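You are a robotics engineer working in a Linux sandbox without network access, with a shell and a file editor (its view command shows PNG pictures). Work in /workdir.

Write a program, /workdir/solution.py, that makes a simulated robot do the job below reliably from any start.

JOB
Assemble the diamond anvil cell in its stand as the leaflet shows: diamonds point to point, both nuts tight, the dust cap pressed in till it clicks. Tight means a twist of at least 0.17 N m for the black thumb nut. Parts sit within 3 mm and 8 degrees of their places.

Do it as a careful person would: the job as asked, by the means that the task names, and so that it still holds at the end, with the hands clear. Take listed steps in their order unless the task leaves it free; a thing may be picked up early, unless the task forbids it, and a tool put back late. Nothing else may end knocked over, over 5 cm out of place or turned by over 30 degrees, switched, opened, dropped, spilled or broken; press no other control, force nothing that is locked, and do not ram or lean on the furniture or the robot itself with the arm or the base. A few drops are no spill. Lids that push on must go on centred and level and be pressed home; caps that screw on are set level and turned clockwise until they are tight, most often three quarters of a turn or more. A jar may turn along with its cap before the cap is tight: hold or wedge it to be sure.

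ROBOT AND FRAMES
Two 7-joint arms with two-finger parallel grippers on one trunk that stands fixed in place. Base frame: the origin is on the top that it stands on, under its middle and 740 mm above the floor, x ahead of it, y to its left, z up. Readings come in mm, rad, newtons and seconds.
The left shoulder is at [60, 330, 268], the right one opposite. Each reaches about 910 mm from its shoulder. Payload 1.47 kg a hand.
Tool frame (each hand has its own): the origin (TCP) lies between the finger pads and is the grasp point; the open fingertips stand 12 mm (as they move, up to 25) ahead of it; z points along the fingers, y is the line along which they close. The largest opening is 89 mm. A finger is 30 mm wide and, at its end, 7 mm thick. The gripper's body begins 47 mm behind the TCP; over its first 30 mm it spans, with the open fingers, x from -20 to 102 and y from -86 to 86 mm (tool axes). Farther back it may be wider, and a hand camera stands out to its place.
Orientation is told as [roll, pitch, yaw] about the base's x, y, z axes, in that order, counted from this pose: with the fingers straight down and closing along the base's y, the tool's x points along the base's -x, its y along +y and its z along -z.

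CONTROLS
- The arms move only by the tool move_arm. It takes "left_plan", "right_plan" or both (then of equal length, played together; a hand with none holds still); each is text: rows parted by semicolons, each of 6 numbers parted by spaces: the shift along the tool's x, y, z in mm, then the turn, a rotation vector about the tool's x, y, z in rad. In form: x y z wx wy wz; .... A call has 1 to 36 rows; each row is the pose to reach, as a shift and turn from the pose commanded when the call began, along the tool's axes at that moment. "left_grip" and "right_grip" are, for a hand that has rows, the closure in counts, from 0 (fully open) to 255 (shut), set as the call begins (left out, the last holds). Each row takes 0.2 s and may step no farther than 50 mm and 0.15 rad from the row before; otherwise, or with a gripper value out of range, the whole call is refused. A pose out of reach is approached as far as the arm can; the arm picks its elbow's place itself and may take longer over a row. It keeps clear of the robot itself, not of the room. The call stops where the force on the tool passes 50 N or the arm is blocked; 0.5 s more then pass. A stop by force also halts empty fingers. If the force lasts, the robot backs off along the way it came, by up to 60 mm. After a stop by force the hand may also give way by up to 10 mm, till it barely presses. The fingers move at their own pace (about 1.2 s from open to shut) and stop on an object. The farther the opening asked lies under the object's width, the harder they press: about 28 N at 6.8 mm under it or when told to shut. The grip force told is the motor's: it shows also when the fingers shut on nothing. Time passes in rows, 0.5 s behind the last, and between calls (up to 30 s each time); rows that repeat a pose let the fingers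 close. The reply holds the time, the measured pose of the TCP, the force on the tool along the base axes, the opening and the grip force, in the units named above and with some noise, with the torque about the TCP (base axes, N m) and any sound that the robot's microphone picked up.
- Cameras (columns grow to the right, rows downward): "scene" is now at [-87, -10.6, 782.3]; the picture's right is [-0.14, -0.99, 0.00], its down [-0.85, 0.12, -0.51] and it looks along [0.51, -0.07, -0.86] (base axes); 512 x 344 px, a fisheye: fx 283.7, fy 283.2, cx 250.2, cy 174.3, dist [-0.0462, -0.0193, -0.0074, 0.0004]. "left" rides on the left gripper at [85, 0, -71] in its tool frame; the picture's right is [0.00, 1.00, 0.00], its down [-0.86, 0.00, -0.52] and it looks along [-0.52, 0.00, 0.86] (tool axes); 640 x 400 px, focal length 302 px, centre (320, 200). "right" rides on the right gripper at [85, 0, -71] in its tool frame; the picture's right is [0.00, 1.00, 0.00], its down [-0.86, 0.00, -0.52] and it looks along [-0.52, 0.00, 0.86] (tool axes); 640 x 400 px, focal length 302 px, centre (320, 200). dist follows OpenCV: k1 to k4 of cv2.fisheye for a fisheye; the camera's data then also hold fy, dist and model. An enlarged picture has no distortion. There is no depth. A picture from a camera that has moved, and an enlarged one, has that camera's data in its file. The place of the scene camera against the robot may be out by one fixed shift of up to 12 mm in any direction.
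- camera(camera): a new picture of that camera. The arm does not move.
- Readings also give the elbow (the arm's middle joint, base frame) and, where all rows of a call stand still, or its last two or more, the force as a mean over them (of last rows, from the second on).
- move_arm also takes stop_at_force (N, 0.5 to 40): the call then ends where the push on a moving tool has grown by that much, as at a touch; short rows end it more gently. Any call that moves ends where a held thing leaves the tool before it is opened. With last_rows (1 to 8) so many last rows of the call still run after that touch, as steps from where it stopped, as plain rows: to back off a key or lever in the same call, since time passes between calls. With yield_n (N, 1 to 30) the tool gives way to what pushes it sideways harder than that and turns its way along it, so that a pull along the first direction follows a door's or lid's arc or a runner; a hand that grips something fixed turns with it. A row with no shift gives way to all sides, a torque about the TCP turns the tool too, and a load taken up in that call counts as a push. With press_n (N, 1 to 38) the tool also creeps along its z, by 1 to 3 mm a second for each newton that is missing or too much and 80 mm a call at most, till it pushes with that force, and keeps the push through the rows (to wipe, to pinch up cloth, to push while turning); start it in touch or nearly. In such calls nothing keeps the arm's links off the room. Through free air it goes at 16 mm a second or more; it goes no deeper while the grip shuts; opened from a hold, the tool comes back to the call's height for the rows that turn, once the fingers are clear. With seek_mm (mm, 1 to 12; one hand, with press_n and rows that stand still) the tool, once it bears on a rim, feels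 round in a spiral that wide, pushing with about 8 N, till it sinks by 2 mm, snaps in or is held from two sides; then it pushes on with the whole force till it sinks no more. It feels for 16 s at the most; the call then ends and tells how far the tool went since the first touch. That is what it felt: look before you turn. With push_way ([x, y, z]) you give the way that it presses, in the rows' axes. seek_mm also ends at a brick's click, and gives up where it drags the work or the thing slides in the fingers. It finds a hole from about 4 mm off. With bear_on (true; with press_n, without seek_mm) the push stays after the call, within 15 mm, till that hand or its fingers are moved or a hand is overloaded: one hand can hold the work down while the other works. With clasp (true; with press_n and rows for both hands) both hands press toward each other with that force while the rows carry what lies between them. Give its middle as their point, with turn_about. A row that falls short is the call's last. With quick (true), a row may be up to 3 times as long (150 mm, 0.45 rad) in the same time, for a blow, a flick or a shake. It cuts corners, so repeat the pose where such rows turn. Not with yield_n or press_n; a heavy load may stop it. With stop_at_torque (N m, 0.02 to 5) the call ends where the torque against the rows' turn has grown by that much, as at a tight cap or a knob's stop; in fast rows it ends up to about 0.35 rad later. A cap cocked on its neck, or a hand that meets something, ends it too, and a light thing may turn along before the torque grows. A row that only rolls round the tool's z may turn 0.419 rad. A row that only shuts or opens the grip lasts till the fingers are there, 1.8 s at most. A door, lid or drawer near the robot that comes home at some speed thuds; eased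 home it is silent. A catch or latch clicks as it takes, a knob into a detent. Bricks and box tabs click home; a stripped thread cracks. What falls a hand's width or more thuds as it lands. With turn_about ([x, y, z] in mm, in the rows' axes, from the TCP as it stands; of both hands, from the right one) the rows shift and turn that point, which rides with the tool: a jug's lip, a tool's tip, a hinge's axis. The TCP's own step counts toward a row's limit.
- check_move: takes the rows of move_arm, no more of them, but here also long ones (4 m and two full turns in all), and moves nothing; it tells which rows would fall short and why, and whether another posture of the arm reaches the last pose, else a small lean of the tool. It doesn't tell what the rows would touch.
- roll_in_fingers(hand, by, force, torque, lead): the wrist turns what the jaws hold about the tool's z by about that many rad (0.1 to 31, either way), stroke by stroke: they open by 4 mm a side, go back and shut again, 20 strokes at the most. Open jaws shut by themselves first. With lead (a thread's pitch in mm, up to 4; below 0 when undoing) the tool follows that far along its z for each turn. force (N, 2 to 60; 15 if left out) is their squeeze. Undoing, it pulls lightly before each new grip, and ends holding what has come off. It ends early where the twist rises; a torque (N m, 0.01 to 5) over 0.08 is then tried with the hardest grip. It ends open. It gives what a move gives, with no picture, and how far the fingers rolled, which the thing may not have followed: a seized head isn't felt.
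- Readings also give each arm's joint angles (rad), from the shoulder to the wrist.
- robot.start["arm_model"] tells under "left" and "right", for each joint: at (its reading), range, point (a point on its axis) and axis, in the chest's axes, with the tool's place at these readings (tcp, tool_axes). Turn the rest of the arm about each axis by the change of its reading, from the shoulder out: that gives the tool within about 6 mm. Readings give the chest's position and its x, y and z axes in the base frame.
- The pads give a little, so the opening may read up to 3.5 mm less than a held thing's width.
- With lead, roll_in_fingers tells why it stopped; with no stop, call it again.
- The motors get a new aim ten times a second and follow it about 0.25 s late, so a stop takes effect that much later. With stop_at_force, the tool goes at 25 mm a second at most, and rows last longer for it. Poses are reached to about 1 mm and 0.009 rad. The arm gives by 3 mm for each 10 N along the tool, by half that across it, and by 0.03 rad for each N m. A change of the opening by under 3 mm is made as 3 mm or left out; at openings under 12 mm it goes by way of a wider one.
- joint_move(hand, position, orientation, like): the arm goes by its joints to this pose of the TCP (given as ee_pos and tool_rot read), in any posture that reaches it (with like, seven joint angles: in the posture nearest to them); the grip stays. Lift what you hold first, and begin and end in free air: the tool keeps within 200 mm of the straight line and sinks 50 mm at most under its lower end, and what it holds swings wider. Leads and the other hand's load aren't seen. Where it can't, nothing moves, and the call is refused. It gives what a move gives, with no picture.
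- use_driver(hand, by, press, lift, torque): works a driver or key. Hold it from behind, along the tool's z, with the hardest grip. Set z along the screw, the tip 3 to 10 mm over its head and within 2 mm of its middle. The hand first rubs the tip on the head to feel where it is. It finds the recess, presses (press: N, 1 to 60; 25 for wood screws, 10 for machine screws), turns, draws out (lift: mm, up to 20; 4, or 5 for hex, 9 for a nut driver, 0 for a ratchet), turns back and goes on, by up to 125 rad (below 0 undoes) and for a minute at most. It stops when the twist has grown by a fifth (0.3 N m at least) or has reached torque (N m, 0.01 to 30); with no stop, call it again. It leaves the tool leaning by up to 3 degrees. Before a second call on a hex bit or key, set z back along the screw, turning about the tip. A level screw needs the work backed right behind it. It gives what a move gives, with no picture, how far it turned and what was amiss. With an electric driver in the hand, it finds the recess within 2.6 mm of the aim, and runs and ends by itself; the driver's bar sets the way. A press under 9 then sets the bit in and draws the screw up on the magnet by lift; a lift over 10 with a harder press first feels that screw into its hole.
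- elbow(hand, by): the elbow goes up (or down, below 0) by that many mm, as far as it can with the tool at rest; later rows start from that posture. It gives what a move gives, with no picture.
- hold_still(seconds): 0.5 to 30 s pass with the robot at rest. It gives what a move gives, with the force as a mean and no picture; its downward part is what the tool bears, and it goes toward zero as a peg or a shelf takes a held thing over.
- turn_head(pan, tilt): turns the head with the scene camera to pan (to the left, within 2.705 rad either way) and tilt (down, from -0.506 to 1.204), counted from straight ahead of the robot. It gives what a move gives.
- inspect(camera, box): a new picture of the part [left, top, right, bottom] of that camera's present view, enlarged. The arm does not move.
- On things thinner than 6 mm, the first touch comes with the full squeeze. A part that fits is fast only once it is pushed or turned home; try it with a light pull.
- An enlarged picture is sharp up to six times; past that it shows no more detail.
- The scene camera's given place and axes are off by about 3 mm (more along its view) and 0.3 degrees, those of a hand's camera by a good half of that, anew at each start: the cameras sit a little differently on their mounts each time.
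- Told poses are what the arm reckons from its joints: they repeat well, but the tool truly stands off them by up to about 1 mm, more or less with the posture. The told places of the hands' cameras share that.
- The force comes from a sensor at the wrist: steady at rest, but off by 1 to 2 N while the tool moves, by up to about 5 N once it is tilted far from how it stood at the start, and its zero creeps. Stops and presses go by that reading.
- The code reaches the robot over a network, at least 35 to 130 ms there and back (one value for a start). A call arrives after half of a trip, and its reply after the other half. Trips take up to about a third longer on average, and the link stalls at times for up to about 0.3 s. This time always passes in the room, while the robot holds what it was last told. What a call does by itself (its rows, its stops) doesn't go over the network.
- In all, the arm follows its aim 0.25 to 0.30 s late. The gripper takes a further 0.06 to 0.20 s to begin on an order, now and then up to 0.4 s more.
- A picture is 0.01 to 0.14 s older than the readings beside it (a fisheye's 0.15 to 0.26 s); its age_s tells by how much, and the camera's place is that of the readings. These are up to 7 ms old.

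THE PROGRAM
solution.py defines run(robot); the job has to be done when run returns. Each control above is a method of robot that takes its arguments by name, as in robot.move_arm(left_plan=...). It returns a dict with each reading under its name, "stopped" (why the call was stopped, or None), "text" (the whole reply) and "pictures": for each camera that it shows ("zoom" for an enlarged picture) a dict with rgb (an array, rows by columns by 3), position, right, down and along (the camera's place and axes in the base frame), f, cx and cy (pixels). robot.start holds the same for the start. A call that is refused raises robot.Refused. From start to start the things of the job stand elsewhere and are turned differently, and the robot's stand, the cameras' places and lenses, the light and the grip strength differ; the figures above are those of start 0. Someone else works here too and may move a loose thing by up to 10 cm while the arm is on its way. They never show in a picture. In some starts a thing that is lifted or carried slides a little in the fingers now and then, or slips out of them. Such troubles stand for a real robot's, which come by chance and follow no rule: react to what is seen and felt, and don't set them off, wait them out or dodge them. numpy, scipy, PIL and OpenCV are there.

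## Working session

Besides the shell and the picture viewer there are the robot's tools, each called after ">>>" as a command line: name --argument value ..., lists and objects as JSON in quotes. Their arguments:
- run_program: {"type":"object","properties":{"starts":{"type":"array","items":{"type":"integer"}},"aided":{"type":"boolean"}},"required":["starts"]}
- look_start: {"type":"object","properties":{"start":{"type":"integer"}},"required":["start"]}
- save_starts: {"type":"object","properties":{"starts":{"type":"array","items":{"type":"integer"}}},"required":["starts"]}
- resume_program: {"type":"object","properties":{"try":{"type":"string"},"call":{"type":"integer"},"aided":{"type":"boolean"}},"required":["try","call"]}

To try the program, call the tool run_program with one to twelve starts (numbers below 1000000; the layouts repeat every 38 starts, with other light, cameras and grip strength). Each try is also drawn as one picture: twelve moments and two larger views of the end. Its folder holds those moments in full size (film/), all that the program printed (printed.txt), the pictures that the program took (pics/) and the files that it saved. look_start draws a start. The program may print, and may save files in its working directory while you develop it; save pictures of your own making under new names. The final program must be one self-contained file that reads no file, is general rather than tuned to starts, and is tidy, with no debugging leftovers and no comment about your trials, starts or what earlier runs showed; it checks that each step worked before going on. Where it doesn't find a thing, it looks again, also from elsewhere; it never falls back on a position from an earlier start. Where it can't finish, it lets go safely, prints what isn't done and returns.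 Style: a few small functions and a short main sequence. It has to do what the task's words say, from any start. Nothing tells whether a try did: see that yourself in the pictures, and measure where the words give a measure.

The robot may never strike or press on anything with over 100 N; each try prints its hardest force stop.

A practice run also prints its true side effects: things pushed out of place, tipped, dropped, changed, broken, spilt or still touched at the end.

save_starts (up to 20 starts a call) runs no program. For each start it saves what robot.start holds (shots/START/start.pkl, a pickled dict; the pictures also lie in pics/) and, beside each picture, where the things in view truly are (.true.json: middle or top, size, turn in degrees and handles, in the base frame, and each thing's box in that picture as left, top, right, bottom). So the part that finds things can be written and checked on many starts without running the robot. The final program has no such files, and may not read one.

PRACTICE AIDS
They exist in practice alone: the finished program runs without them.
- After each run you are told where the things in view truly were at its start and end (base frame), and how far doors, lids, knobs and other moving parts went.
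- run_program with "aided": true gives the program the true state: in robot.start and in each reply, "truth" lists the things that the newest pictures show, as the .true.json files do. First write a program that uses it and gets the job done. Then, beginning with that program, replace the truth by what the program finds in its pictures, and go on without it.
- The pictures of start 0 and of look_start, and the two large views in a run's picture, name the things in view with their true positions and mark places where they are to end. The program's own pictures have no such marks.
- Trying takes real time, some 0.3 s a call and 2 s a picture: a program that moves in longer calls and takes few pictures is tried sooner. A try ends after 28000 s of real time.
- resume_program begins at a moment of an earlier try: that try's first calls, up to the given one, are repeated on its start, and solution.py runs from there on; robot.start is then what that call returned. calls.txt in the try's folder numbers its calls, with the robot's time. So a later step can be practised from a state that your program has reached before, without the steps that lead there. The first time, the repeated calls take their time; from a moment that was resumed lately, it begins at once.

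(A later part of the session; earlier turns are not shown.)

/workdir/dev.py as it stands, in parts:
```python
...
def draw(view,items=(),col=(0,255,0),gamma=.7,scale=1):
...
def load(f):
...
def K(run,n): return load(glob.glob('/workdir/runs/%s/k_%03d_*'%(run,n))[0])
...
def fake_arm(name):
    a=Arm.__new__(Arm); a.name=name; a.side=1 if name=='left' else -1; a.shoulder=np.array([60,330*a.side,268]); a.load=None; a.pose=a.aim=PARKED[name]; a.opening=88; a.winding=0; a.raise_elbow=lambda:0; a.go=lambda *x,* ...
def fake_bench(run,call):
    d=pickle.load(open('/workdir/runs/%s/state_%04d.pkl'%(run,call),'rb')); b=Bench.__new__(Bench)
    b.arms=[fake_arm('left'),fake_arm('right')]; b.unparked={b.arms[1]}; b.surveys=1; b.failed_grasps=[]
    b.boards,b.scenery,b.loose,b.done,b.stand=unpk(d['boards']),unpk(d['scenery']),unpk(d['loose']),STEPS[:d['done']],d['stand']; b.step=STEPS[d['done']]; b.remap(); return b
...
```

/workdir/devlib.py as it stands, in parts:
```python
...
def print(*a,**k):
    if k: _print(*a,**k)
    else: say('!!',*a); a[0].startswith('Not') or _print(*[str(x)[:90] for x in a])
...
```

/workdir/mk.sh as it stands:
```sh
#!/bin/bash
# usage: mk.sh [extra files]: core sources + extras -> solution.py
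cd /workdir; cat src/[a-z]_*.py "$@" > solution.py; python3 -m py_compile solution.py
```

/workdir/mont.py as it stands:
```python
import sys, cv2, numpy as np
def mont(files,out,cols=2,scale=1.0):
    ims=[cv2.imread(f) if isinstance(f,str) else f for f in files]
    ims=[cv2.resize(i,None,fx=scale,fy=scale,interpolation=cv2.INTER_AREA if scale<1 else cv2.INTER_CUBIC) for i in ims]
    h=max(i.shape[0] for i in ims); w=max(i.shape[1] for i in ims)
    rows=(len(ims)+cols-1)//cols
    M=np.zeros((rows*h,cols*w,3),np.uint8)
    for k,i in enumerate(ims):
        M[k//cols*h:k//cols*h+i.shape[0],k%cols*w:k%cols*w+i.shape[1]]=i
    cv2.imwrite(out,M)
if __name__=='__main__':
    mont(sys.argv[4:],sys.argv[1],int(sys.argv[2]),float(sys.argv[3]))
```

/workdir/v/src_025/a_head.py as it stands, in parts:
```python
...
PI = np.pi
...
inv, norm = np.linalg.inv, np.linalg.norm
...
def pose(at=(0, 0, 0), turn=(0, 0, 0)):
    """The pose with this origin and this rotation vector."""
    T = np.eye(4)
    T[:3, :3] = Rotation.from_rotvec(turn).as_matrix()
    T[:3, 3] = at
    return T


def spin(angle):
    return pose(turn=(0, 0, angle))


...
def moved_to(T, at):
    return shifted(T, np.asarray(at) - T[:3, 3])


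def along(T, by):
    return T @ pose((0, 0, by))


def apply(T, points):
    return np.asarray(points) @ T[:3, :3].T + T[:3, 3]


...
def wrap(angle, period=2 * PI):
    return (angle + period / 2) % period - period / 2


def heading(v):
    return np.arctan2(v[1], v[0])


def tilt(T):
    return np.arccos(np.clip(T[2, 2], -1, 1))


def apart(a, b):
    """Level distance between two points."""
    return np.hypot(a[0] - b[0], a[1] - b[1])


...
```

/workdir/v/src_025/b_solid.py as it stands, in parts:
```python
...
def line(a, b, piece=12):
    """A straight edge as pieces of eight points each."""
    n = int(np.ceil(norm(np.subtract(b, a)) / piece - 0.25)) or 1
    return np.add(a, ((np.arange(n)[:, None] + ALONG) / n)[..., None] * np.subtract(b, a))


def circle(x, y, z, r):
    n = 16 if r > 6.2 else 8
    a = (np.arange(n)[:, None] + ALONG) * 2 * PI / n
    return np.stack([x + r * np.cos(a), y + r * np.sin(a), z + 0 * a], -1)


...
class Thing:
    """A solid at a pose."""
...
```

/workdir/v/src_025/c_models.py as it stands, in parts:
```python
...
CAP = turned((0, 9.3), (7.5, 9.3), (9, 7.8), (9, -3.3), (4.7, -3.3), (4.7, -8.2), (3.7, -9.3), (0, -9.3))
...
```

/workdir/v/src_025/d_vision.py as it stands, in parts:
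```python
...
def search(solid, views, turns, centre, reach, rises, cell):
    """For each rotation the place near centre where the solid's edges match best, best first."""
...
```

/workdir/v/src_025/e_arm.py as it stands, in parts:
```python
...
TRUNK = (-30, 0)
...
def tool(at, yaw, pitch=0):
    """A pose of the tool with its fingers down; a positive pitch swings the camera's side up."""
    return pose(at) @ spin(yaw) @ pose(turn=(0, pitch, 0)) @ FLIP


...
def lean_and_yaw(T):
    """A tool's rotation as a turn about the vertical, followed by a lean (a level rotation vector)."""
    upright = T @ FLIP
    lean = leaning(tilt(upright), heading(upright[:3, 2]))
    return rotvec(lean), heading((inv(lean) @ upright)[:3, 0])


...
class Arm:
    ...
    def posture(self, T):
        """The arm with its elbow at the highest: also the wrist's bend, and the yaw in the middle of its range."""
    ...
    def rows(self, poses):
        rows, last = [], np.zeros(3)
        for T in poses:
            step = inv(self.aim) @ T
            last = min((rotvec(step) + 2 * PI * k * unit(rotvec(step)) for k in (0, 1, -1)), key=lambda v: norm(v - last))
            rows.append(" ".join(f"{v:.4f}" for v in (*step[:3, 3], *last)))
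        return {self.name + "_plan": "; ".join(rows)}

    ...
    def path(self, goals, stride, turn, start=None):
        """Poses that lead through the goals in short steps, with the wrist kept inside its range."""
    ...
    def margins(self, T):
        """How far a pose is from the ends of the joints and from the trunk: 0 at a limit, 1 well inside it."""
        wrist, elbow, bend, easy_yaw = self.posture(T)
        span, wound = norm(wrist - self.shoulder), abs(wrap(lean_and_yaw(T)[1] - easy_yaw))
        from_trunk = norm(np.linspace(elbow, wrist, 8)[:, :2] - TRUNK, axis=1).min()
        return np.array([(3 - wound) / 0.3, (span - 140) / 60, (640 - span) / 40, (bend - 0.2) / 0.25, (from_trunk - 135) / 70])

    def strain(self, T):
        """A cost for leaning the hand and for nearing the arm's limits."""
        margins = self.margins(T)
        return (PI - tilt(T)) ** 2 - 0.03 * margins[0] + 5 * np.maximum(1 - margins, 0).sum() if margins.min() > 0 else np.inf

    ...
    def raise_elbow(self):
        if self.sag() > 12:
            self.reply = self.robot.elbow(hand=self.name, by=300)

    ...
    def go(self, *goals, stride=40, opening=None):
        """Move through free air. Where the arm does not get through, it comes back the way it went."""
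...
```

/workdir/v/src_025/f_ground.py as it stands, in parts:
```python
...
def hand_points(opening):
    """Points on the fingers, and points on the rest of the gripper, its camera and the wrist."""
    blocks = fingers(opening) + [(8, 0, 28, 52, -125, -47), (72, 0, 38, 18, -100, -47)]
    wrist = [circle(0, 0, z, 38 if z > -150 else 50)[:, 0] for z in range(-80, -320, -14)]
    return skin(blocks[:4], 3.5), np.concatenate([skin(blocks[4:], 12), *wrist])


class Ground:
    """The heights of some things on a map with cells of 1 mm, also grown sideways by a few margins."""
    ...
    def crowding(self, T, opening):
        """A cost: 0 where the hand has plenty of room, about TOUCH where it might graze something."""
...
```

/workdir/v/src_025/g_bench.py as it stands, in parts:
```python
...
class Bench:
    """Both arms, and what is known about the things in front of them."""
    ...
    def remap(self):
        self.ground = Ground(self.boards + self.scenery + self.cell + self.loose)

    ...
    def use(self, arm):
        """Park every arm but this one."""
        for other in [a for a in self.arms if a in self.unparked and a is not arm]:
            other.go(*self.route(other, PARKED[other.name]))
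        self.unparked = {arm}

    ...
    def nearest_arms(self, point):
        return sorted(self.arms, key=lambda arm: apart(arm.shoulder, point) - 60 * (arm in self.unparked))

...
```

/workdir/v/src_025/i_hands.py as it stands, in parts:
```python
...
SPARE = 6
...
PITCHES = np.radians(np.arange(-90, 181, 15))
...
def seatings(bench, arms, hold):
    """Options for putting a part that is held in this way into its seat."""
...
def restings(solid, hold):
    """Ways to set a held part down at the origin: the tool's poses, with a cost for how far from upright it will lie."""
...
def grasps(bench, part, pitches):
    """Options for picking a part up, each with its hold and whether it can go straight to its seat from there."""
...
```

```bash
cd /workdir && export OMP_NUM_THREADS=1 OPENBLAS_NUM_THREADS=1 && cat > t23.py <<'E'
from dev import *
b=fake_bench('025_start8',659); part=b.loose.pop(); b.remap()
bare=Ground([])
def report(b,part,n=4):
  arms=b.nearest_arms(part.at); byhold={}
  for o in grasps(b,part,PITCHES):
    h=o.detail[0]; k=(round(180-np.degrees(tilt(h.pose))),round(h.width),*np.round(inv(h.pose)[[0,2],3],1).tolist(), round(float(h.pose[0,2]),1))
    if o.cost<byhold.get(k,(99,))[0]: byhold[k]=(o.cost,o)
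  for k,(c,o) in sorted(byhold.items(),key=lambda x:x[1][0])[:n]:
    h=o.detail[0]
    d=min([x.cost for x in seatings(b,arms[:1],h)],default=99)
    r=min([(c+bare.crowding(T,h.width),c) for c,T in restings(part.solid,h)],default=(99,0))
    print('  ',k,'tot %.1f hold %.1f crowd %.1f strain %.1f direct %.1f rest %.1f %.1f'%(c,h.cost,b.ground.crowding(o.pose,h.width+SPARE),o.arm.strain(o.pose),d,*r),o.arm.margins(o.pose))
if __name__=='__main__':
  for h in (0,90,180,270):
    print(h); report(b,Thing(CAP,pose((420,-250,9))@spin(np.radians(h))@pose(turn=(0,PI/2,0))))
E
python3 t23.py;  W=220 ./lg 025_start2 '== step 12' | head -8; grep -A3 'step 12' runs/025_start2/log.txt | head -5
```

```text
0
   (90, 18, -2.2, 23.5, 1.0) tot 27.6 hold 0.3 crowd 0.3 strain 0.0 direct 99.0 rest 18.0 18.0 [1.9  2.96 8.06 1.64 3.05]
   (90, 18, -6.2, 23.5, 1.0) tot 27.8 hold 0.5 crowd 0.3 strain 0.0 direct 99.0 rest 18.0 18.0 [1.92 2.9  8.15 1.63 3.04]
   (90, 18, -9.2, 23.5, 1.0) tot 28.0 hold 0.7 crowd 0.3 strain 0.0 direct 99.0 rest 18.0 18.0 [1.93 2.85 8.22 1.63 3.03]
   (90, 18, -2.2, 24.5, 1.0) tot 28.4 hold 1.2 crowd 0.2 strain 0.0 direct 99.0 rest 18.0 18.0 [1.9  2.96 8.06 1.66 3.05]
90
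   (90, 19, -6.0, 24.5, -1.0) tot 35.5 hold 3.3 crowd 0.1 strain 5.1 direct 99.0 rest 18.0 18.0 [ 0.1   1.59 10.12  1.17  3.  ]
   (90, 19, -11.0, 24.5, -1.0) tot 36.8 hold 3.5 crowd 1.3 strain 5.0 direct 99.0 rest 18.0 18.0 [ 0.13  1.64 10.05  1.11  3.01]
   (90, 19, -6.0, 26.5, -1.0) tot 37.4 hold 5.3 crowd 0.0 strain 5.1 direct 99.0 rest 18.0 18.0 [ 0.11  1.56 10.16  1.15  3.  ]
   (90, 19, -11.0, 26.5, -1.0) tot 37.5 hold 5.5 crowd 0.0 strain 4.9 direct 99.0 rest 18.0 18.0 [ 0.14  1.61 10.08  1.09  3.  ]
180
   (30, 18, -10.6, 26.9, 0.5) tot 18.2 hold 2.1 crowd 1.9 strain 2.4 direct 34.7 rest 2.8 2.8 [ 0.74  1.04 10.94  3.23  2.72]
   (75, 18, -7.7, 24.2, -1.0) tot 20.0 hold 0.3 crowd 0.1 strain -0.0 direct 99.0 rest 0.7 0.7 [3.9  7.18 1.72 2.37 1.39]
   (45, 18, -3.0, 27.5, 0.7) tot 20.3 hold 1.6 crowd 0.1 strain 5.1 direct 99.0 rest 4.5 2.8 [ 0.1   1.52 10.22  1.19  3.  ]
   (75, 18, -7.7, 25.2, -1.0) tot 21.0 hold 1.4 crowd 0.0 strain -0.0 direct 42.6 rest 0.7 0.7 [3.9  7.18 1.73 2.38 1.39]
270
   (90, 19, -0.0, 22.5, -1.0) tot 31.9 hold 1.0 crowd 0.0 strain 3.9 direct 99.0 rest 18.0 18.0 [0.26 2.55 8.68 0.96 3.13]
   (90, 19, -6.0, 22.5, -1.0) tot 32.3 hold 1.3 crowd 0.0 strain 4.0 direct 99.0 rest 18.0 18.0 [0.27 2.45 8.82 0.94 3.11]
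   (90, 19, -11.0, 22.5, -1.0) tot 32.6 hold 1.6 crowd 0.0 strain 4.0 direct 99.0 rest 18.0 18.0 [0.28 2.37 8.94 0.92 3.1 ]
   (90, 19, 0.0, 24.5, -1.0) tot 33.8 hold 3.0 crowd 0.0 strain 3.8 direct 99.0 rest 18.0 18.0 [0.26 2.55 8.67 0.98 3.12]
== step 12 CAP call 520 t 1279.1 real 2112 cpu 163
 examine k66 [ 76.2 -254.9 8.9] -> CAP [ 76.2 -254.8 9.2] t0 h-0 err [0.2 0.2 0.2] true t0 | CAP:130/0.87 CAP:130/0.87
 no: (row 18: the arm would meet the robot's body; short by 31.0 mm and 0.0 rad; no clear posture reaches
 (5 no)
!! dust cap: there is no room for the hand
look round k67
 examine k68 [203.3 -51.9 84.5] -> None | CAP:-2/0.29x CAP:-59/0.10x
 examine k69 [ 74 -256 7] -> CAP [ 76.3 -254.5 9.6] t0 h-0 err [0.3 0.5 0.6] true t0 | CAP:105/0.77 ROCKER:8/0.38x GASKET:-52/0.25x SPRING:-36/0.24x NUT:-45/0.25x ANVIL:-4/0.33x
== step 12 CAP call 520 t 1279.1 real 2112 cpu 163
  examine k66 [  76.2 -254.9    8.9] -> CAP [  76.2 -254.8    9.2] t0 h-0 err [0.2 0.2 0.2] true t0 | CAP:130/0.87 CAP:130/0.87
      no: right hand would fall short: row 18, 19 (row 18: the arm would meet the robot's body; short by 31.0 mm and 0.0 rad; no clear posture reaches
      no: right hand would fall short: row 20, 21, 22, 23 (row 20: the arm would meet the robot's body; short by 12.0 mm and 0.0 rad; no clear posture
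--
```

```bash
cd /workdir && cat > x6.py <<'E'

def run(robot):
    import pickle,time
    bench=Bench(robot); rng=np.random.default_rng(int(robot.start['pictures']['scene']['rgb'].sum())%1000); out=[]
    for arm,n in ((bench.arms[1],420),(bench.arms[0],220)):
        bench.use(arm); arm.go(tool((300,-230 if arm.side<0 else -100,200),PI if arm.side<0 else 2.2)); arm.raise_elbow()
        t0=time.time(); k=0
        while k<n and time.time()-t0<500:
            at=np.array([rng.uniform(40,190),rng.uniform(-420,-80),9.])
            if apart(at,(60,-330))<72: continue
            T=tool(at,rng.uniform(-PI,PI),np.radians(rng.choice([-30,-15,0,0,15,30,45,60,75])))@pose((0,0,-24))
            m=arm.margins(T)
            if m[0]<0 or m[2]<0 or m[3]<0 or m[1]<-.7 or m[4]<-1.3: continue
            poses=arm.path([moved_to(T,(260,T[1,3],150)),moved_to(T,(*T[:2,3],150)),T],20,.2)
            poses=poses[::-1 - len(poses) // 36][::-1]
            r=robot.check_move(**arm.rows(poses)); k+=1
            out.append((arm.name,np.array(poses),r['text']))
    pickle.dump(out,open('cm.pkl','wb'))
E
./mk.sh x6.py
```

```text
(no output)
```

>>> run_program --starts '[2,5]' --aided true

```text
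start 2: the program ran to its end; ended at 86 s after 644 calls; force stops 0; side effects: none; picture: runs/026_start2/film.png
truly, at the start (base frame, mm): blue loading stand middle [203.0, -51.0, 13.0], turned 19.0 degrees; brass rocker middle [150.0, -150.0, 11.0], turned 9.0 degrees; studded platen middle [275.0, 156.0, 46.0], turned -88.0 degrees; drilled platen middle [177.0, 176.0, 12.0], turned 41.0 degrees; copper gasket ring middle [156.0, -210.0, 15.0], turned 3.0 degrees; guide pin middle [317.0, -193.0, 38.0], turned 84.0 degrees; blue spring stack middle [363.0, -294.0, 5.0], turned 154.0 degrees; guide pin middle [312.0, -241.0, 38.0], turned 84.0 degrees; black thumb nut middle [349.0, -369.0, 8.0], turned -84.0 degrees; black thumb nut middle [281.0, -338.0, 16.0], turned 98.0 degrees; sponge middle [433.0, -604.0, 126.0]; anvil cell leaflet middle [520.0, -81.0, 133.0], turned -89.0 degrees; lint-free cloth middle [241.0, -583.0, 111.0], its own corners [[329.0, -656.0, 111.0], [314.0, -499.0, 112.0], [157.0, -512.0, 113.0], [172.0, -668.0, 111.0]], 100% lying open; sponge middle [543.0, -614.0, 126.0]; platen board middle [293.0, 118.0, 4.0], turned -94.0 degrees; anvil board middle [246.0, -259.0, 11.0], turned -96.0 degrees
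truly, at the end (base frame, mm): blue loading stand middle [203.0, -51.0, 13.0], turned 19.0 degrees; brass rocker middle [150.0, -150.0, 11.0], turned 9.0 degrees; diamond anvil middle [240.0, -171.0, 16.0], turned 84.0 degrees; studded platen middle [275.0, 156.0, 46.0], turned -88.0 degrees; drilled platen middle [177.0, 176.0, 12.0], turned 41.0 degrees; diamond anvil middle [257.0, -235.0, 18.0], turned 84.0 degrees; copper gasket ring middle [156.0, -210.0, 15.0], turned 3.0 degrees; guide pin middle [317.0, -193.0, 38.0], turned 84.0 degrees; blue spring stack middle [363.0, -294.0, 5.0], turned 154.0 degrees; guide pin middle [312.0, -241.0, 38.0], turned 84.0 degrees; blue spring stack middle [236.0, -356.0, 13.0], turned 62.0 degrees; black thumb nut middle [349.0, -369.0, 8.0], turned -84.0 degrees; black thumb nut middle [281.0, -338.0, 16.0], turned 98.0 degrees; red dust cap middle [76.0, -255.0, 9.0], turned -105.0 degrees; lint-free cloth middle [241.0, -583.0, 111.0], its own corners [[329.0, -656.0, 111.0], [314.0, -499.0, 112.0], [157.0, -512.0, 113.0], [172.0, -668.0, 111.0]], 100% lying open; anvil cell leaflet middle [520.0, -81.0, 133.0], turned -89.0 degrees

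start 5: the program ran to its end; ended at 50 s after 645 calls; force stops 0; side effects: none; picture: runs/026_start5/film.png
truly, at the start (base frame, mm): blue loading stand middle [326.0, -126.0, 13.0], turned -130.0 degrees; brass rocker middle [256.0, -280.0, 14.0], turned -95.0 degrees; diamond anvil middle [294.0, -257.0, 16.0], turned 87.0 degrees; studded platen middle [366.0, 75.0, 46.0], turned -166.0 degrees; drilled platen middle [220.0, 55.0, 14.0], turned 27.0 degrees; copper gasket ring middle [300.0, -343.0, 15.0], turned -32.0 degrees; guide pin middle [350.0, -260.0, 38.0], turned 87.0 degrees; blue spring stack middle [389.0, -316.0, 9.0], turned 92.0 degrees; guide pin middle [347.0, -308.0, 38.0], turned 87.0 degrees; blue spring stack middle [294.0, -410.0, 13.0], turned -106.0 degrees; black thumb nut middle [386.0, -409.0, 9.0], turned 130.0 degrees; black thumb nut middle [400.0, -360.0, 12.0], turned 90.0 degrees; anvil cell leaflet middle [541.0, -136.0, 133.0], turned -92.0 degrees; platen board middle [301.0, 60.0, 4.0], turned -94.0 degrees; sponge middle [483.0, -665.0, 126.0]; lint-free cloth middle [290.0, -652.0, 111.0], its own corners [[381.0, -722.0, 111.0], [359.0, -566.0, 112.0], [203.0, -585.0, 113.0], [225.0, -741.0, 111.0]], 100% lying open
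truly, at the end (base frame, mm): blue loading stand middle [326.0, -126.0, 13.0], turned -130.0 degrees; brass rocker middle [256.0, -280.0, 14.0], turned -95.0 degrees; diamond anvil middle [294.0, -257.0, 16.0], turned 87.0 degrees; studded platen middle [366.0, 75.0, 46.0], turned -166.0 degrees; drilled platen middle [220.0, 55.0, 14.0], turned 27.0 degrees; diamond anvil middle [291.0, -305.0, 18.0], turned 87.0 degrees; copper gasket ring middle [300.0, -343.0, 15.0], turned -32.0 degrees; guide pin middle [350.0, -260.0, 38.0], turned 87.0 degrees; blue spring stack middle [389.0, -316.0, 9.0], turned 92.0 degrees; guide pin middle [347.0, -308.0, 38.0], turned 87.0 degrees; blue spring stack middle [294.0, -410.0, 13.0], turned -106.0 degrees; black thumb nut middle [386.0, -409.0, 9.0], turned 130.0 degrees; black thumb nut middle [400.0, -360.0, 12.0], turned 90.0 degrees; red dust cap middle [134.0, -384.0, 9.0], turned 34.0 degrees; platen board middle [301.0, 60.0, 4.0], turned -94.0 degrees; lint-free cloth middle [290.0, -652.0, 111.0], its own corners [[381.0, -722.0, 111.0], [359.0, -566.0, 112.0], [203.0, -585.0, 113.0], [225.0, -741.0, 111.0]], 100% lying open
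```

```bash
cd /workdir && export OMP_NUM_THREADS=1 OPENBLAS_NUM_THREADS=1 && cat > t24.py <<'E'
from dev import *
import re,collections
D=sum([pickle.load(open(f,'rb')) for f in glob.glob('runs/026*/cm.pkl')],[])
A={n:fake_arm(n) for n in('left','right')}
H=np.concatenate(hand_points(88))
def feats(a,T):
    P=a.posture(T); p=apply(T,H)
    own=np.hypot(p[:,0]-60,p[:,1]+330)[p[:,2]<330].min(initial=300)
    cam=apart(apply(T,(85,0,-71)),(60,-330))
    axis=min(apart(along(T,-d)[:3,3],(60,-330)) for d in range(40,250,10))
    trunk=np.hypot(p[:,0],p[:,1]).min()
    fore=np.linspace(P.elbow,P.wrist,12)
    return [norm(P.wrist-a.shoulder),P.bend,own,cam,axis,trunk,norm(fore[:,:2]-TRUNK,axis=1).min(),norm(fore[:,:2],axis=1).min(),180-np.degrees(tilt(T)),apart(P.wrist,(60,-330)),*T[:3,3]]
R=collections.defaultdict(list)
for name,poses,text in D:
    m=re.search(r'\(row (\d+): ([^;)]*)',text)
    if m: i=int(m[1])-1; R[name,m[2]].append(feats(A[name],poses[i])); 
    else: i=len(poses)
    R[name,'ok'].append(feats(A[name],poses[i-1]))
    if not m: R[name,'allok'].append(feats(A[name],poses[-1]))
if __name__=='__main__':
  print([t for _,_,t in D if 'body' in t][0])
  np.set_printoptions(precision=1)
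  print('span bend own cam axis trunk foreT fore0 lean wr x y z')
  for k in R:
    a=np.array(R[k]); print(k,len(a)); print(np.percentile(a,[0,5,50,95,100],axis=0))
E
python3 t24.py
```

```text
right hand would fall short: row 23, 24, 25, 26, 27, 28, 29, 30 (row 23: the arm would meet the robot's body; short by 9.0 mm and 0.0 rad; no clear posture reaches the last pose from here; it does with the tool turned by [0.192, -0.175, 0.07] rad about the base axes)
span bend own cam axis trunk foreT fore0 lean wr x y z
('right', 'ok') 840
[[  99.8    0.2   48.6   83.7  113.6    0.3   77.7   59.     0.    62.    30.5 -430.    15.2]
 [ 109.8    0.4   65.   117.3  133.6   20.2  138.3  127.3    0.    89.8   58.8 -382.2   26. ]
 [ 165.7    0.8  119.1  215.4  185.5  118.8  250.   234.1   30.   155.8  144.3 -155.5   33. ]
 [ 280.8    1.5  193.1  314.   262.5  357.2  340.3  333.    45.   274.4  260.   -88.9  150. ]
 [ 456.7    1.7  252.1  384.2  302.7  414.6  406.1  386.7   75.   441.7  295.6  -70.5  194.6]]
('right', 'allok') 581
[[  99.8    0.2   64.1   93.3  116.     0.3   88.8   59.     0.    98.2   30.5 -430.    15.2]
 [ 110.9    0.4   78.8  127.6  141.2   33.8  160.6  144.2    0.   109.4   56.9 -312.5   26. ]
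 [ 165.8    0.7  130.4  226.1  201.8  103.1  238.1  223.2   15.   165.1  134.2 -140.4   32.2]
 [ 287.6    1.1  199.9  322.1  265.1  274.7  335.6  324.4   45.   287.4  188.2  -87.6   33. ]
 [ 456.7    1.7  252.1  384.2  302.7  414.6  406.1  386.7   75.   441.7  208.8  -70.5   33. ]]
('right', 'joint 4 at its end (1 is at the shoulder') 9
[[ 100.3   -0.1   57.1  143.   121.    61.8  244.4  235.2   15.    76.1   38.1 -183.3   51.8]
 [ 101.8   -0.1   72.5  144.3  127.3   65.   246.8  235.9   21.    78.4   64.8 -176.1   70.5]
 [ 109.5    0.5  101.4  280.7  151.5  166.9  282.5  274.6   38.6   98.4  223.5 -132.8  150. ]
 [ 163.8    1.3  112.8  313.5  166.9  202.2  333.4  320.8   63.   145.2  266.3  -95.3  157.9]
 [ 177.1    1.7  114.1  319.   169.1  203.5  338.2  326.1   75.   150.8  266.7  -89.5  158.4]]
('right', 'joint 2, 4 at its end (1 is at the shoulder') 42
[[  49.6   -0.8    2.6  140.    68.1   86.7  213.6  231.1   15.    29.1   67.4 -341.6   51.8]
 [  63.8   -0.5    8.9  140.6   75.5   98.5  258.2  255.9   15.    43.1  122.7 -254.8   71.5]
 [ 108.1    0.8   96.2  245.   140.5  198.7  302.5  292.1   37.5   85.2  225.  -167.   150. ]
 [ 130.7    1.4  114.2  288.2  166.1  274.8  341.5  335.2   59.9  121.6  277.3 -102.3  171.6]
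 [ 136.9    1.6  117.4  298.9  169.4  344.4  342.1  335.4   75.   130.9  282.2  -93.2  177.9]]
('right', "the arm would meet the robot's body") 201
[[  61.1   -0.2    0.3   67.    70.7    0.9   67.    52.5    0.    38.5   29.  -427.5   26. ]
 [ 104.9    0.6   42.4   87.   110.5    3.4   91.    77.8   15.    79.1   61.  -413.6   32.2]
 [ 175.     1.5   64.8  173.9  141.3  179.5  262.   249.1   30.   133.7  152.4 -232.9  150. ]
 [ 285.2    1.6  173.6  282.4  254.1  381.1  341.3  335.1   75.   263.7  266.7  -91.9  158.4]
 [ 305.9    1.8  228.9  357.   277.   398.   370.9  360.    75.   305.6  284.2  -76.4  180.2]]
('right', 'joint 4, 7 at its end (1 is at the shoulder') 7
[[ 107.9    0.4   94.7  122.2  135.   148.5  266.5  253.     0.    71.1  132.1 -204.3   33. ]
 [ 108.     0.4   96.6  123.9  136.   151.6  273.9  260.6    0.    71.9  142.2 -202.4   38.9]
 [ 114.2    0.7  112.5  156.2  148.5  244.6  307.3  294.    31.    84.2  281.6 -190.7  177. ]
 [ 127.5    0.7  120.4  161.8  182.6  255.6  318.5  305.4   33.6  106.6  283.6 -126.4  179.5]
 [ 129.8    0.7  122.6  163.2  183.2  256.2  318.7  305.6   34.8  107.2  283.6 -111.3  179.5]]
('left', 'ok') 440
[[ 296.3   -0.1   39.7   81.    82.1    3.    48.7   19.2    0.    97.6   42.8 -411.8   15.2]
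 [ 341.5    0.3   60.4  105.2  115.6   48.8  104.7   75.7    0.   136.3   82.4 -357.    21. ]
 [ 484.9    0.9  107.3  200.2  179.4  180.2  160.7  131.4   15.   248.   182.3 -192.1  150. ]
 [ 636.8    1.7  201.   297.5  270.8  319.6  240.7  214.3   60.   372.6  267.5  -95.5  159.2]
 [ 652.9    2.4  245.4  369.   329.4  386.4  298.5  270.8   75.   454.5  281.4  -71.3  176.3]]
('left', 'allok') 137
[[ 296.3    0.2   79.7  123.2  129.6    3.6   48.7   19.2    0.   141.3   45.7 -371.7   15.2]
 [ 334.1    0.3   89.7  137.3  159.6   37.9   72.2   42.8    0.   234.6   67.9 -249.9   15.2]
 [ 411.2    0.7  139.2  221.9  214.1  128.9  167.4  138.    30.   297.8  151.4 -130.4   29.8]
 [ 569.8    1.4  205.   309.2  273.5  223.7  253.   227.6   75.   401.8  189.9  -84.9   33. ]
 [ 614.5    1.9  241.5  369.   309.3  333.8  298.4  270.8   75.   454.5  212.2  -71.3   33. ]]
('left', 'the arm would meet the other arm') 228
[[ 363.5    0.1   10.4   62.    64.6   41.1   76.8   46.8    0.    78.4   65.2 -404.1   64.1]
 [ 407.1    0.6   43.7   84.7   93.    87.1  114.9   85.1    0.   120.3   92.2 -346.9  150. ]
 [ 505.5    1.    76.   158.5  145.1  189.7  146.9  117.5   15.   202.9  169.  -213.5  150. ]
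 [ 615.7    1.6  115.6  258.5  192.7  293.6  190.8  162.2   46.1  289.9  241.2 -130.5  150. ]
 [ 649.     2.4  146.6  298.6  229.7  343.8  216.5  188.9   60.   325.1  272.1  -95.5  164.9]]
('left', 'the arm is stretched') 22
[[ 652.9    1.4   89.7  120.1  149.8  265.1  152.3  123.3    0.   127.9  260.  -410.   150. ]
 [ 653.     1.5   91.8  121.5  154.   271.6  153.9  125.1    0.   130.9  260.  -388.5  150. ]
 [ 657.9    1.8  139.3  209.9  221.2  329.3  205.5  176.3   29.1  240.8  262.5 -283.5  153.1]
 [ 666.2    2.4  207.1  275.2  288.2  393.1  302.8  274.2   69.4  447.6  265.  -130.3  156.2]
 [ 666.6    2.5  228.4  300.8  304.9  400.1  303.9  275.5   70.   452.   268.5 -114.4  160.5]]
('left', 'joint 7 at its end (1 is at the shoulder') 6
[[ 301.6   -0.1  177.3  210.1  256.2   87.5  187.7  158.9   29.   340.8  271.5 -195.1  164.3]
 [ 312.3   -0.   180.7  213.4  258.    94.9  192.9  164.5   29.   342.1  271.8 -192.6  164.6]
 [ 367.7    0.2  210.1  245.6  296.7  153.8  221.2  194.1   30.7  361.1  274.  -130.5  167.2]
 [ 389.4    0.2  248.3  281.6  327.   172.9  245.9  220.4   40.5  430.7  274.5  -89.5  167.9]
 [ 389.5    0.2  254.   286.9  329.2  174.2  247.8  222.4   41.3  438.5  274.7  -86.4  168. ]]
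('left', "the arm would meet the robot's body") 45
[[ 298.6   -0.2   30.3   81.    71.4    0.2   47.1   17.5    0.   101.    42.8 -411.8   32.2]
 [ 328.4    0.2   38.5   87.3   78.5    5.8   80.7   63.7    0.   112.1   66.5 -388.6   33. ]
 [ 506.9    0.7   72.3  169.6  145.5  205.5  169.6  140.4   33.7  230.2  182.5 -255.4  150. ]
 [ 601.     1.4  210.8  289.8  290.7  305.4  214.1  186.6   75.   375.7  276.4  -95.5  170.2]
 [ 613.4    1.6  226.3  317.1  306.3  314.2  231.   204.6   75.   395.9  277.7  -79.7  171.7]]
('left', 'joint 2, 7 at its end (1 is at the shoulder') 1
[[ 372.8    0.1  137.2  275.7  199.1    5.4   88.4   58.8   45.   292.7   63.7 -159.   103.5]
 [ 372.8    0.1  137.2  275.7  199.1    5.4   88.4   58.8   45.   292.7   63.7 -159.   103.5]
 [ 372.8    0.1  137.2  275.7  199.1    5.4   88.4   58.8   45.   292.7   63.7 -159.   103.5]
 [ 372.8    0.1  137.2  275.7  199.1    5.4   88.4   58.8   45.   292.7   63.7 -159.   103.5]
 [ 372.8    0.1  137.2  275.7  199.1    5.4   88.4   58.8   45.   292.7   63.7 -159.   103.5]]
('left', 'joint 5, 7 at its end (1 is at the shoulder') 1
[[ 331.7    0.3  229.4  280.9  302.6  120.   213.6  186.2   58.1  385.9  261.3 -119.9  151.5]
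 [ 331.7    0.3  229.4  280.9  302.6  120.   213.6  186.2   58.1  385.9  261.3 -119.9  151.5]
 [ 331.7    0.3  229.4  280.9  302.6  120.   213.6  186.2   58.1  385.9  261.3 -119.9  151.5]
 [ 331.7    0.3  229.4  280.9  302.6  120.   213.6  186.2   58.1  385.9  261.3 -119.9  151.5]
 [ 331.7    0.3  229.4  280.9  302.6  120.   213.6  186.2   58.1  385.9  261.3 -119.9  151.5]]
```

```bash
cd /workdir && export OMP_NUM_THREADS=1 OPENBLAS_NUM_THREADS=1 && ls runs/026_start2 runs/026_start2/film | head -30; python3 -c "import matplotlib" ; cat > t25.py <<'E'
from t24 import *
def scat(sets,i,j,xr,yr,title):
    im=np.full((420,480,3),255,'u1')
    for k in range(0,6):
        x=40+k*86; y=390-k*74; cv2.line(im,(x,20),(x,390),(220,220,220)); cv2.line(im,(40,y),(470,y),(220,220,220))
        cv2.putText(im,'%.4g'%(xr[0]+k*(xr[1]-xr[0])/5),(x-12,408),0,.4,(0,0,0)); cv2.putText(im,'%.4g'%(yr[0]+k*(yr[1]-yr[0])/5),(2,y+4),0,.4,(0,0,0))
    for a,c in sets:
        for r in a: cv2.circle(im,(int(40+430*(r[i]-xr[0])/(xr[1]-xr[0])),int(390-370*(r[j]-yr[0])/(yr[1]-yr[0]))),2,c,-1)
    cv2.putText(im,title,(50,14),0,.5,(0,0,0)); return im
if __name__=='__main__':
  B="the arm would meet the robot's body"
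  S=[(R['right','allok'],(0,170,0)),(R['right',B],(0,0,255))]
  L=[(R['left','allok'],(0,170,0)),(R['left',B],(0,0,255)),(R['left','the arm would meet the other arm'],(255,0,0))]
  mont([scat(S,0,1,(50,300),(0,2),'R span/bend'),scat(S,2,4,(0,250),(50,300),'R own/axis'),scat(S,5,7,(0,250),(0,250),'R trunk/fore0'),
   scat(L,2,9,(0,250),(50,450),'L own/wr'),scat(L,5,7,(0,250),(0,250),'L trunk/fore0'),cv2.resize(cv2.imread(sorted(glob.glob('runs/026_start2/film/*'))[-1]),(480,420))],'v/a.png',3,1)
E
python3 t25.py
```

```text
runs/026_start2:
calls.txt
cm.pkl
film
film.png
pics
printed.txt
solution.py

runs/026_start2/film:
00_0s.png
01_12s.png
02_17s.png
03_27s.png
04_32s.png
05_42s.png
06_47s.png
07_59s.png
08_64s.png
09_75s.png
10_80s.png
11_86s.pngTraceback (most recent call last):
  File "<string>", line 1, in <module>
    import matplotlib
ModuleNotFoundError: No module named 'matplotlib'
```

View /workdir/v/a.png

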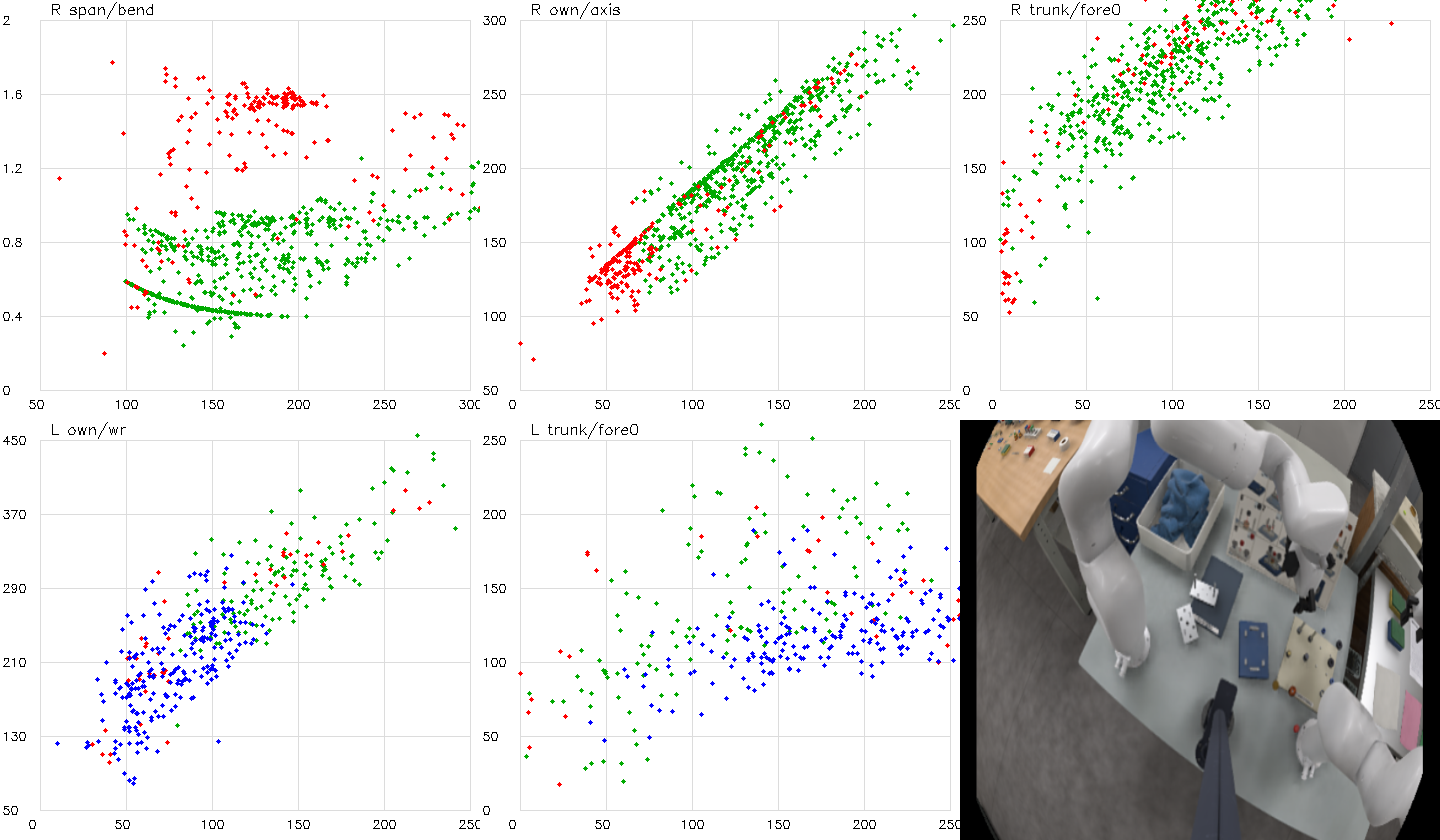

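```bash
cd /workdir && export OMP_NUM_THREADS=1 OPENBLAS_NUM_THREADS=1 && cat > t26.py <<'E'
from t24 import *
np.set_printoptions(precision=1)
print('span bend own cam axis trunk foreT fore0 lean wr x y z')
for name,poses,text in D:
    T=poses[-1]; p=along(T,24)[:3,3]; r=apart(p,(60,-330))
    if r<112 and (name=='right' or 'fall short' not in text):
        l,y=lean_and_yaw(T); out=heading(p-(60,-330,0))
        m=re.search(r'\(row (\d+): ([^;)]*)',text)
        last=str(len(poses)) in text.split('(')[0]
        if not last: print(name[0],'r %.0f lean %.0f dir %.0f cam %.0f'%(r,np.degrees(norm(l)),np.degrees(wrap(heading(-T[:3,2])-out)),np.degrees(wrap(heading(T[:3,0])-out))),np.array(feats(A[name],T)[:5]),m and (m[1],len(poses),m[2][-12:]))
print()
for r in R['right',"the arm would meet the robot's body"]:
    if r[2]>82 and r[5]>28: print(np.array(r))
E
python3 t26.py
```

```text
span bend own cam axis trunk foreT fore0 lean wr x y z
r r 104 lean 30 dir -15 cam -15 [172.3   0.9  94.5 223.3 135.3] None
r r 87 lean 30 dir -5 cam -5 [157.2   1.   87.6 208.1 119. ] None
r r 85 lean 30 dir 19 cam 19 [152.8   1.   75.2 203.7 116. ] None
r r 107 lean 15 dir 18 cam 18 [104.2   0.9  90.8 211.2 123. ] None
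r r 90 lean 30 dir 23 cam 23 [155.7   1.   75.8 206.7 119.8] None
r r 102 lean 15 dir -1 cam -1 [100.8   1.   91.8 208.2 118.1] None
l r 103 lean 75 dir -25 cam 155 [429.2   1.2 100.  168.7 161. ] None
l r 91 lean 75 dir 24 cam -156 [483.6   1.2  90.3 157.1 149.4] None
r r 109 lean 15 dir 31 cam 31 [102.1   0.9  81.9 208.  123.8] None
r r 96 lean 30 dir -33 cam -33 [156.9   0.9  72.8 208.1 124. ] None
r r 97 lean 30 dir -15 cam -15 [165.2   0.9  88.4 216.1 128. ] None
r r 84 lean 30 dir 0 cam 0 [154.5   1.   88.3 205.3 116.2] None
r r 94 lean 30 dir -18 cam -18 [161.9   0.9  83.7 212.9 125.2] None
r r 104 lean 30 dir 20 cam 20 [170.9   0.9  90.8 222.  134.8] None
r r 98 lean 30 dir 7 cam 7 [167.3   0.9  94.8 218.2 129.4] None

[ 111.2    0.5  117.1  146.9  186.6   96.2  233.5  225.3    0.   110.6   40.2 -144.5   33. ]
[ 110.7    0.5  100.   311.2  158.1  189.8  311.4  297.    45.    96.2  239.8 -107.   150. ]
[175.4   0.5 198.6 330.  248.6  33.8 178.2 166.3   0.  172.6  50.3 -81.6  52.5]
[ 130.4    1.5  108.5  211.3  158.5  214.7  303.3  304.8   75.   129.9  222.  -146.7  150. ]
[ 101.     0.6   92.1  192.1  176.3  149.3  264.4  252.     0.   100.3  115.3 -162.6   33. ]
[ 136.1    0.6  148.2  204.8  171.5  205.2  309.5  294.5   27.3  102.2  275.8 -152.7  169.8]
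[ 103.1    0.4  115.2  263.6  171.3   56.9  247.6  237.6   15.   101.6   72.3 -117.7   51.8]
[ 137.1    1.4  119.   285.8  168.3  224.9  318.6  319.3   75.   136.6  224.9 -127.5  150. ]
[ 119.4    0.8   93.4  208.8  175.1   69.1  226.3  222.8   30.   118.1   63.6 -139.3   47. ]
[ 127.2    0.7   96.3  266.2  123.7  327.6  340.1  329.1   25.    65.3  277.9 -317.1  172.4]
[ 120.8    0.7  125.5  165.8  151.4  237.6  327.1  313.6   30.    82.2  284.2 -177.5  180.2]
[ 106.8    0.6  109.3  147.8  182.1  138.9  256.6  244.3    0.   106.1  108.7 -154.5   33. ]
[ 133.2    0.8   99.7  266.5  130.4  333.   341.5  335.3   25.    68.6  277.9 -321.9  172.4]
[ 105.5    0.6   95.4  174.5  180.8  114.7  247.   236.4    0.   104.8   77.9 -150.1   33. ]
[ 112.1    0.7  120.9  257.2  173.1   84.7  279.   264.7   30.   106.2  116.9 -107.2   81.3]
[ 106.4    0.6   99.8  163.6  181.7  130.1  252.3  240.5    0.   105.7   96.5 -152.    33. ]
[ 111.9    0.5  103.7  130.7  187.3   99.6  233.   224.7    0.   111.3   41.2 -143.7   33. ]
[ 106.4    0.4  104.9  234.6  174.4  116.5  262.   249.    15.   106.2  139.3 -150.2   32.2]
[ 130.6    0.8  114.8  290.   146.   274.8  340.5  329.8   33.3   79.   282.2 -217.8  177.9]
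[ 136.8    0.6  151.4  211.   174.2  199.7  308.   292.9   27.3  104.4  275.7 -146.7  169.7]
[288.9   1.1 181.3 249.2 260.5  43.7 226.2 199.3  45.  288.9  61.  -78.4  43.7]
```

```bash
cd /workdir && export OMP_NUM_THREADS=1 OPENBLAS_NUM_THREADS=1 && W=200 ./cx 025_start4 'left the tool' 22 14; W=200 ./cx 025_start5 'left the tool' 6 16
```

```text
 examine k51 [ 335.2 -350.6 12.9] -> SPRING [ 335.2 -350.6 12.9] t180 h-180 err [ 0.2 -0.6 -0.1] true t0 | SPRING:139/0.81 SPRING:138/0.80
 take_hold right cost 0.3 [ 335.2 -350.6 36.4] lean [-0. 0.] yaw -146 hold phi 0 at [ 0. 0. 23.5] w16 direct True 1s
 #392 {'sf': 5} [335.6, -351.0, 36.3] F [-0.4, -0.6, 0.1] w 22.1 
 #394 {'sf': 40} [334.8, -350.7, 61.2] F [-0.2, -0.8, 0.1] w 15.7 
 insert right cost -0.2 [ 229.4 -100.5 105. ] lean [-0.1 -0.1] yaw -58 0s
 in hand k52 [-0.4 0.5 -0.2] [-0.3 -0.9 -0.1] err [ 0.4 -0.2 -0. ] true t0 SPRING:60/0.85
 stand k53 [-1.5 0.8 -0. ] 0.13
 insert right cost -0.1 [227.5 -99.9 104.7] lean [0.5 0.6] yaw -58 0s
 #401 {'sf': 4} [228.4, -100.4, 104.4] F [-0.4, -0.1, 1.5] w 15.7 {'touch'}
== step 9 SPRING call 403 t 744.2 real 1137 cpu 155
 examine k54 [ 228.8 -100.6 80.9] -> SPRING [ 229.2 -100.3 82.5] t0 h-58 err [ 0.2 -1.3 0.5] true t0 | SPRING:78/0.64 SPRING:80/0.67
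== step 10 NUT call 409 t 753.5 real 1146 cpu 157
 examine k55 [ 366.3 -200.5 16. ] -> NUT [ 366.4 -200.7 15.9] t1 h-1 err [ 0.4 -0.7 -0.1] true t0 | NUT:203/0.80 NUT:200/0.80
 take_hold right cost -0.3 [ 366.4 -200.7 40.3] lean [0. 0.] yaw -133 hold phi 0 at [ 0. 0. 24.4] w25 direct True 1s
 #419 {'sf': 5} [366.6, -200.3, 40.4] F [-0.5, -0.5, 0.4] w 30.8 
 #421 {'sf': 40} [366.2, -200.2, 65.3] F [-0.8, -0.5, -0.2] w 24.4 
 insert right cost -0.3 [296.2 -97.1 118.1] lean [-0.1 -0.2] yaw -133 0s
 in hand k56 [0.1 0.9 0.1] [ 2.8 -2.4 0.1] err [-0.2 -1.4 0.5] true t4 NUT:82/0.83
 stand k57 [ 0.6 -0.3 -0. ] -0.48
!! thumb nut: there is no room for the hand
look round k58
 set_down right cost 1.0 [ 377.7 -146. 32.7] lean [-4.3 -2.5] yaw 120 0s
 #443  [378.1, -147.6, 142.3] F [-0.6, -0.7, 0.2] w 0.0 {'stopped in row 25 (right hand): the held thing left the tool'}
!! thumb nut: the right arm stopped in row 25 (right hand): the held thing left the tool
 #444  [329.6, -500.2, 320.1] F [-0.7, -0.3, 0.5] w 0.0 {'heard': 'thud, thud, thud'}
look round k59
 examine k60 [296.6 -97.6 97.5] -> None | NUT:-37/0.24x NUT:-40/0.26x
 examine k61 [ 330 -220 15] -> None | CAP:2/0.36x ROCKER:-1/0.35x GASKET:-7/0.32x SPRING:20/0.43x NUT:-34/0.25x ANVIL:29/0.49x
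 examine k62 [ 328 -266 15] -> None | CAP:9/0.46x ROCKER:4/0.37x GASKET:-5/0.33x SPRING:20/0.43x NUT:-36/0.25x ANVIL:19/0.44x
 examine k63 [ 188 -448 8] -> None | CAP:-22/0.25x ROCKER:13/0.40x GASKET:6/0.36x SPRING:5/0.37x NUT:-23/0.29x ANVIL:10/0.39x
 examine k64 [ 154 -448 8] -> None | CAP:19/0.44x ROCKER:23/0.44x GASKET:26/0.41x SPRING:26/0.47x NUT:13/0.38x ANVIL:25/0.47x
 examine k65 [250 -72 25] -> None | CAP:0/0.35x ROCKER:10/0.42x GASKET:8/0.39x SPRING:0/0.35x NUT:-8/0.31x ANVIL:15/0.44x
 examine k66 [ 448 -458 8] -> None | CAP:4/0.37x ROCKER:-3/0.34x GASKET:-3/0.34x SPRING:14/0.42x NUT:18/0.40x ANVIL:7/0.38x
== step 10 NUT call 500 t 919.1 real 1357 cpu 200
 examine k67 [ 373.7 -278.8 9.3] -> NUT [ 373.7 -279.1 9.2] t10 h-1 err [-0.3 -1.1 0.2] true t11 | NUT:196/0.79 NUT:194/0.78
 take_hold right cost -0.2 [ 378.1 -279.2 33.1] lean [ 0.2 10.4] yaw 74 hold phi 0 at [ 0. 0. 24.4] w25 direct True 1s
 #510 {'sf': 5} [378.2, -278.7, 33.2] F [-0.9, -0.6, 0.4] w 31.1 
----
== step 6 PIN call 292 t 525.2 real 811 cpu 123
 examine k39 [ 346.7 -307. 38.7] -> PIN [ 346.8 -307. 39. ] t0 h0 err [-0.2 1. 1. ] true t0 | PIN:65/0.80 PIN:65/0.80
 take_hold right cost -0.3 [ 346.8 -307. 82.2] lean [0. 0.] yaw -176 hold phi 0 at [ 0. 0. 43.2] w8 direct True 1s
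 #302 {'sf': 5} [346.2, -306.9, 81.9] F [-0.2, 0.1, -0.8] w 13.6 
 #304 {'sf': 40} [346.7, -306.5, 107.2] F [-0.3, 0.0, -0.9] w 8.2 
 insert right cost -0.1 [ 326.9 -148.8 95.3] lean [0.3 0.1] yaw -160 0s
 #306  [323.4, -239.4, 187.5] F [-0.4, 0.5, -0.4] w 0.0 {'stopped in row 5 (right hand): the held thing left the tool'}
!! guide pin: the right arm stopped in row 5 (right hand): the held thing left the tool
look round k40
 examine k41 [ 327.7 -148.9 56. ] -> None | PIN:1/0.35x PIN:-25/0.17x
 examine k42 [ 349.7 -259.5 38. ] -> None | PIN:-2/0.34x
 examine k43 [ 347. -307.4 38. ] -> None | PIN:-14/0.23x
 examine k44 [232.5 -2.5 8. ] -> None | PIN:-15/0.28x
 examine k45 [ 320. -227.5 8. ] -> None | PIN:13/0.41x
 examine k46 [ 260. -222.5 8. ] -> None | PIN:21/0.45x
== step 6 PIN call 357 t 621.6 real 917 cpu 133
!! guide pin: it is not in sight
look round k47
 examine k48 [ 327.8 -149.2 56. ] -> None | PIN:-0/0.35x PIN:-24/0.18x
 examine k49 [ 349.7 -259.5 38. ] -> None | PIN:-17/0.21x
 examine k50 [ 347. -307.4 38. ] -> None | PIN:-12/0.28x
 examine k51 [ 237.5 -222.5 8. ] -> None | PIN:-8/0.31x
 examine k52 [ 322.5 -227.5 8. ] -> None | PIN:23/0.44x
----
```

```bash
cd /workdir && export OMP_NUM_THREADS=1 OPENBLAS_NUM_THREADS=1 && python3 - <<'E'
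from dev import *
for run,w,k0 in (('025_start4','nut',58),('025_start5','pin',39)):
    last=None
    for f in sorted(glob.glob('runs/%s/k_*'%run))[k0-1:]:
        d=pickle.load(open(f,'rb')); s=[(tuple(t['centre']),t['tilt']) for t in d['truth'] if w in t['name']]
        if s!=last: print(f[-16:],s)
        last=s
a=K('025_start4',59)['views'][3:]+K('025_start5',40)['views'][3:]
mont([draw(v) for v in a],'v/a.png',3,.9)
E
grep -n "heard" runs/025_start[45]/log.txt | cut -c1-200; cat runs/025_start5/printed.txt | tail -3; tail -3 runs/025_start5/calls.txt | cut -c1-200
```

```text
4/k_058_over.pkl [((374.0, -278.0, 9.0), 11), ((294.0, -213.0, 275.0), 4)]
4/k_059_over.pkl [((374.0, -278.0, 9.0), 11)]
4/k_068_held.pkl [((235.0, -128.0, 169.0), 1)]
rt4/k_070_ex.pkl [((297.0, -97.0, 93.0), 0)]
4/k_079_over.pkl []
4/k_087_over.pkl [((297.0, -97.0, 93.0), 0)]
4/k_103_over.pkl []
4/k_111_over.pkl [((297.0, -97.0, 93.0), 0)]
4/k_119_over.pkl []
rt4/k_124_ex.pkl [((297.0, -97.0, 93.0), 0)]
rt4/k_125_ex.pkl []
rt5/k_039_ex.pkl [((323.0, -103.0, 52.0), 0), ((347.0, -308.0, 38.0), 0)]
5/k_040_over.pkl [((323.0, -103.0, 52.0), 0), ((437.0, -247.0, 4.0), 90)]
5/k_061_over.pkl [((437.0, -247.0, 4.0), 90)]
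rt5/k_062_ex.pkl [((323.0, -103.0, 52.0), 0), ((437.0, -247.0, 4.0), 90)]
rt5/k_063_ex.pkl [((437.0, -247.0, 4.0), 90)]
5/k_068_over.pkl [((323.0, -103.0, 52.0), 0), ((437.0, -247.0, 4.0), 90)]
5/k_082_over.pkl [((437.0, -247.0, 4.0), 90)]
rt5/k_083_ex.pkl [((323.0, -103.0, 52.0), 0), ((437.0, -247.0, 4.0), 90)]
rt5/k_084_ex.pkl [((437.0, -247.0, 4.0), 90)]
runs/025_start4/log.txt:152:      #444 move_arm {} [329.6, -500.2, 320.1] F [-0.7, -0.3, 0.5] w 0.0 {'heard': 'thud, thud, thud'}
guide pin: it is not in sight
guide pin: it is not in sight
guide pin: it is not in sight
662 1082.5 s move_arm
663 1082.5 s inspect
664 1086.9 s move_arm
```

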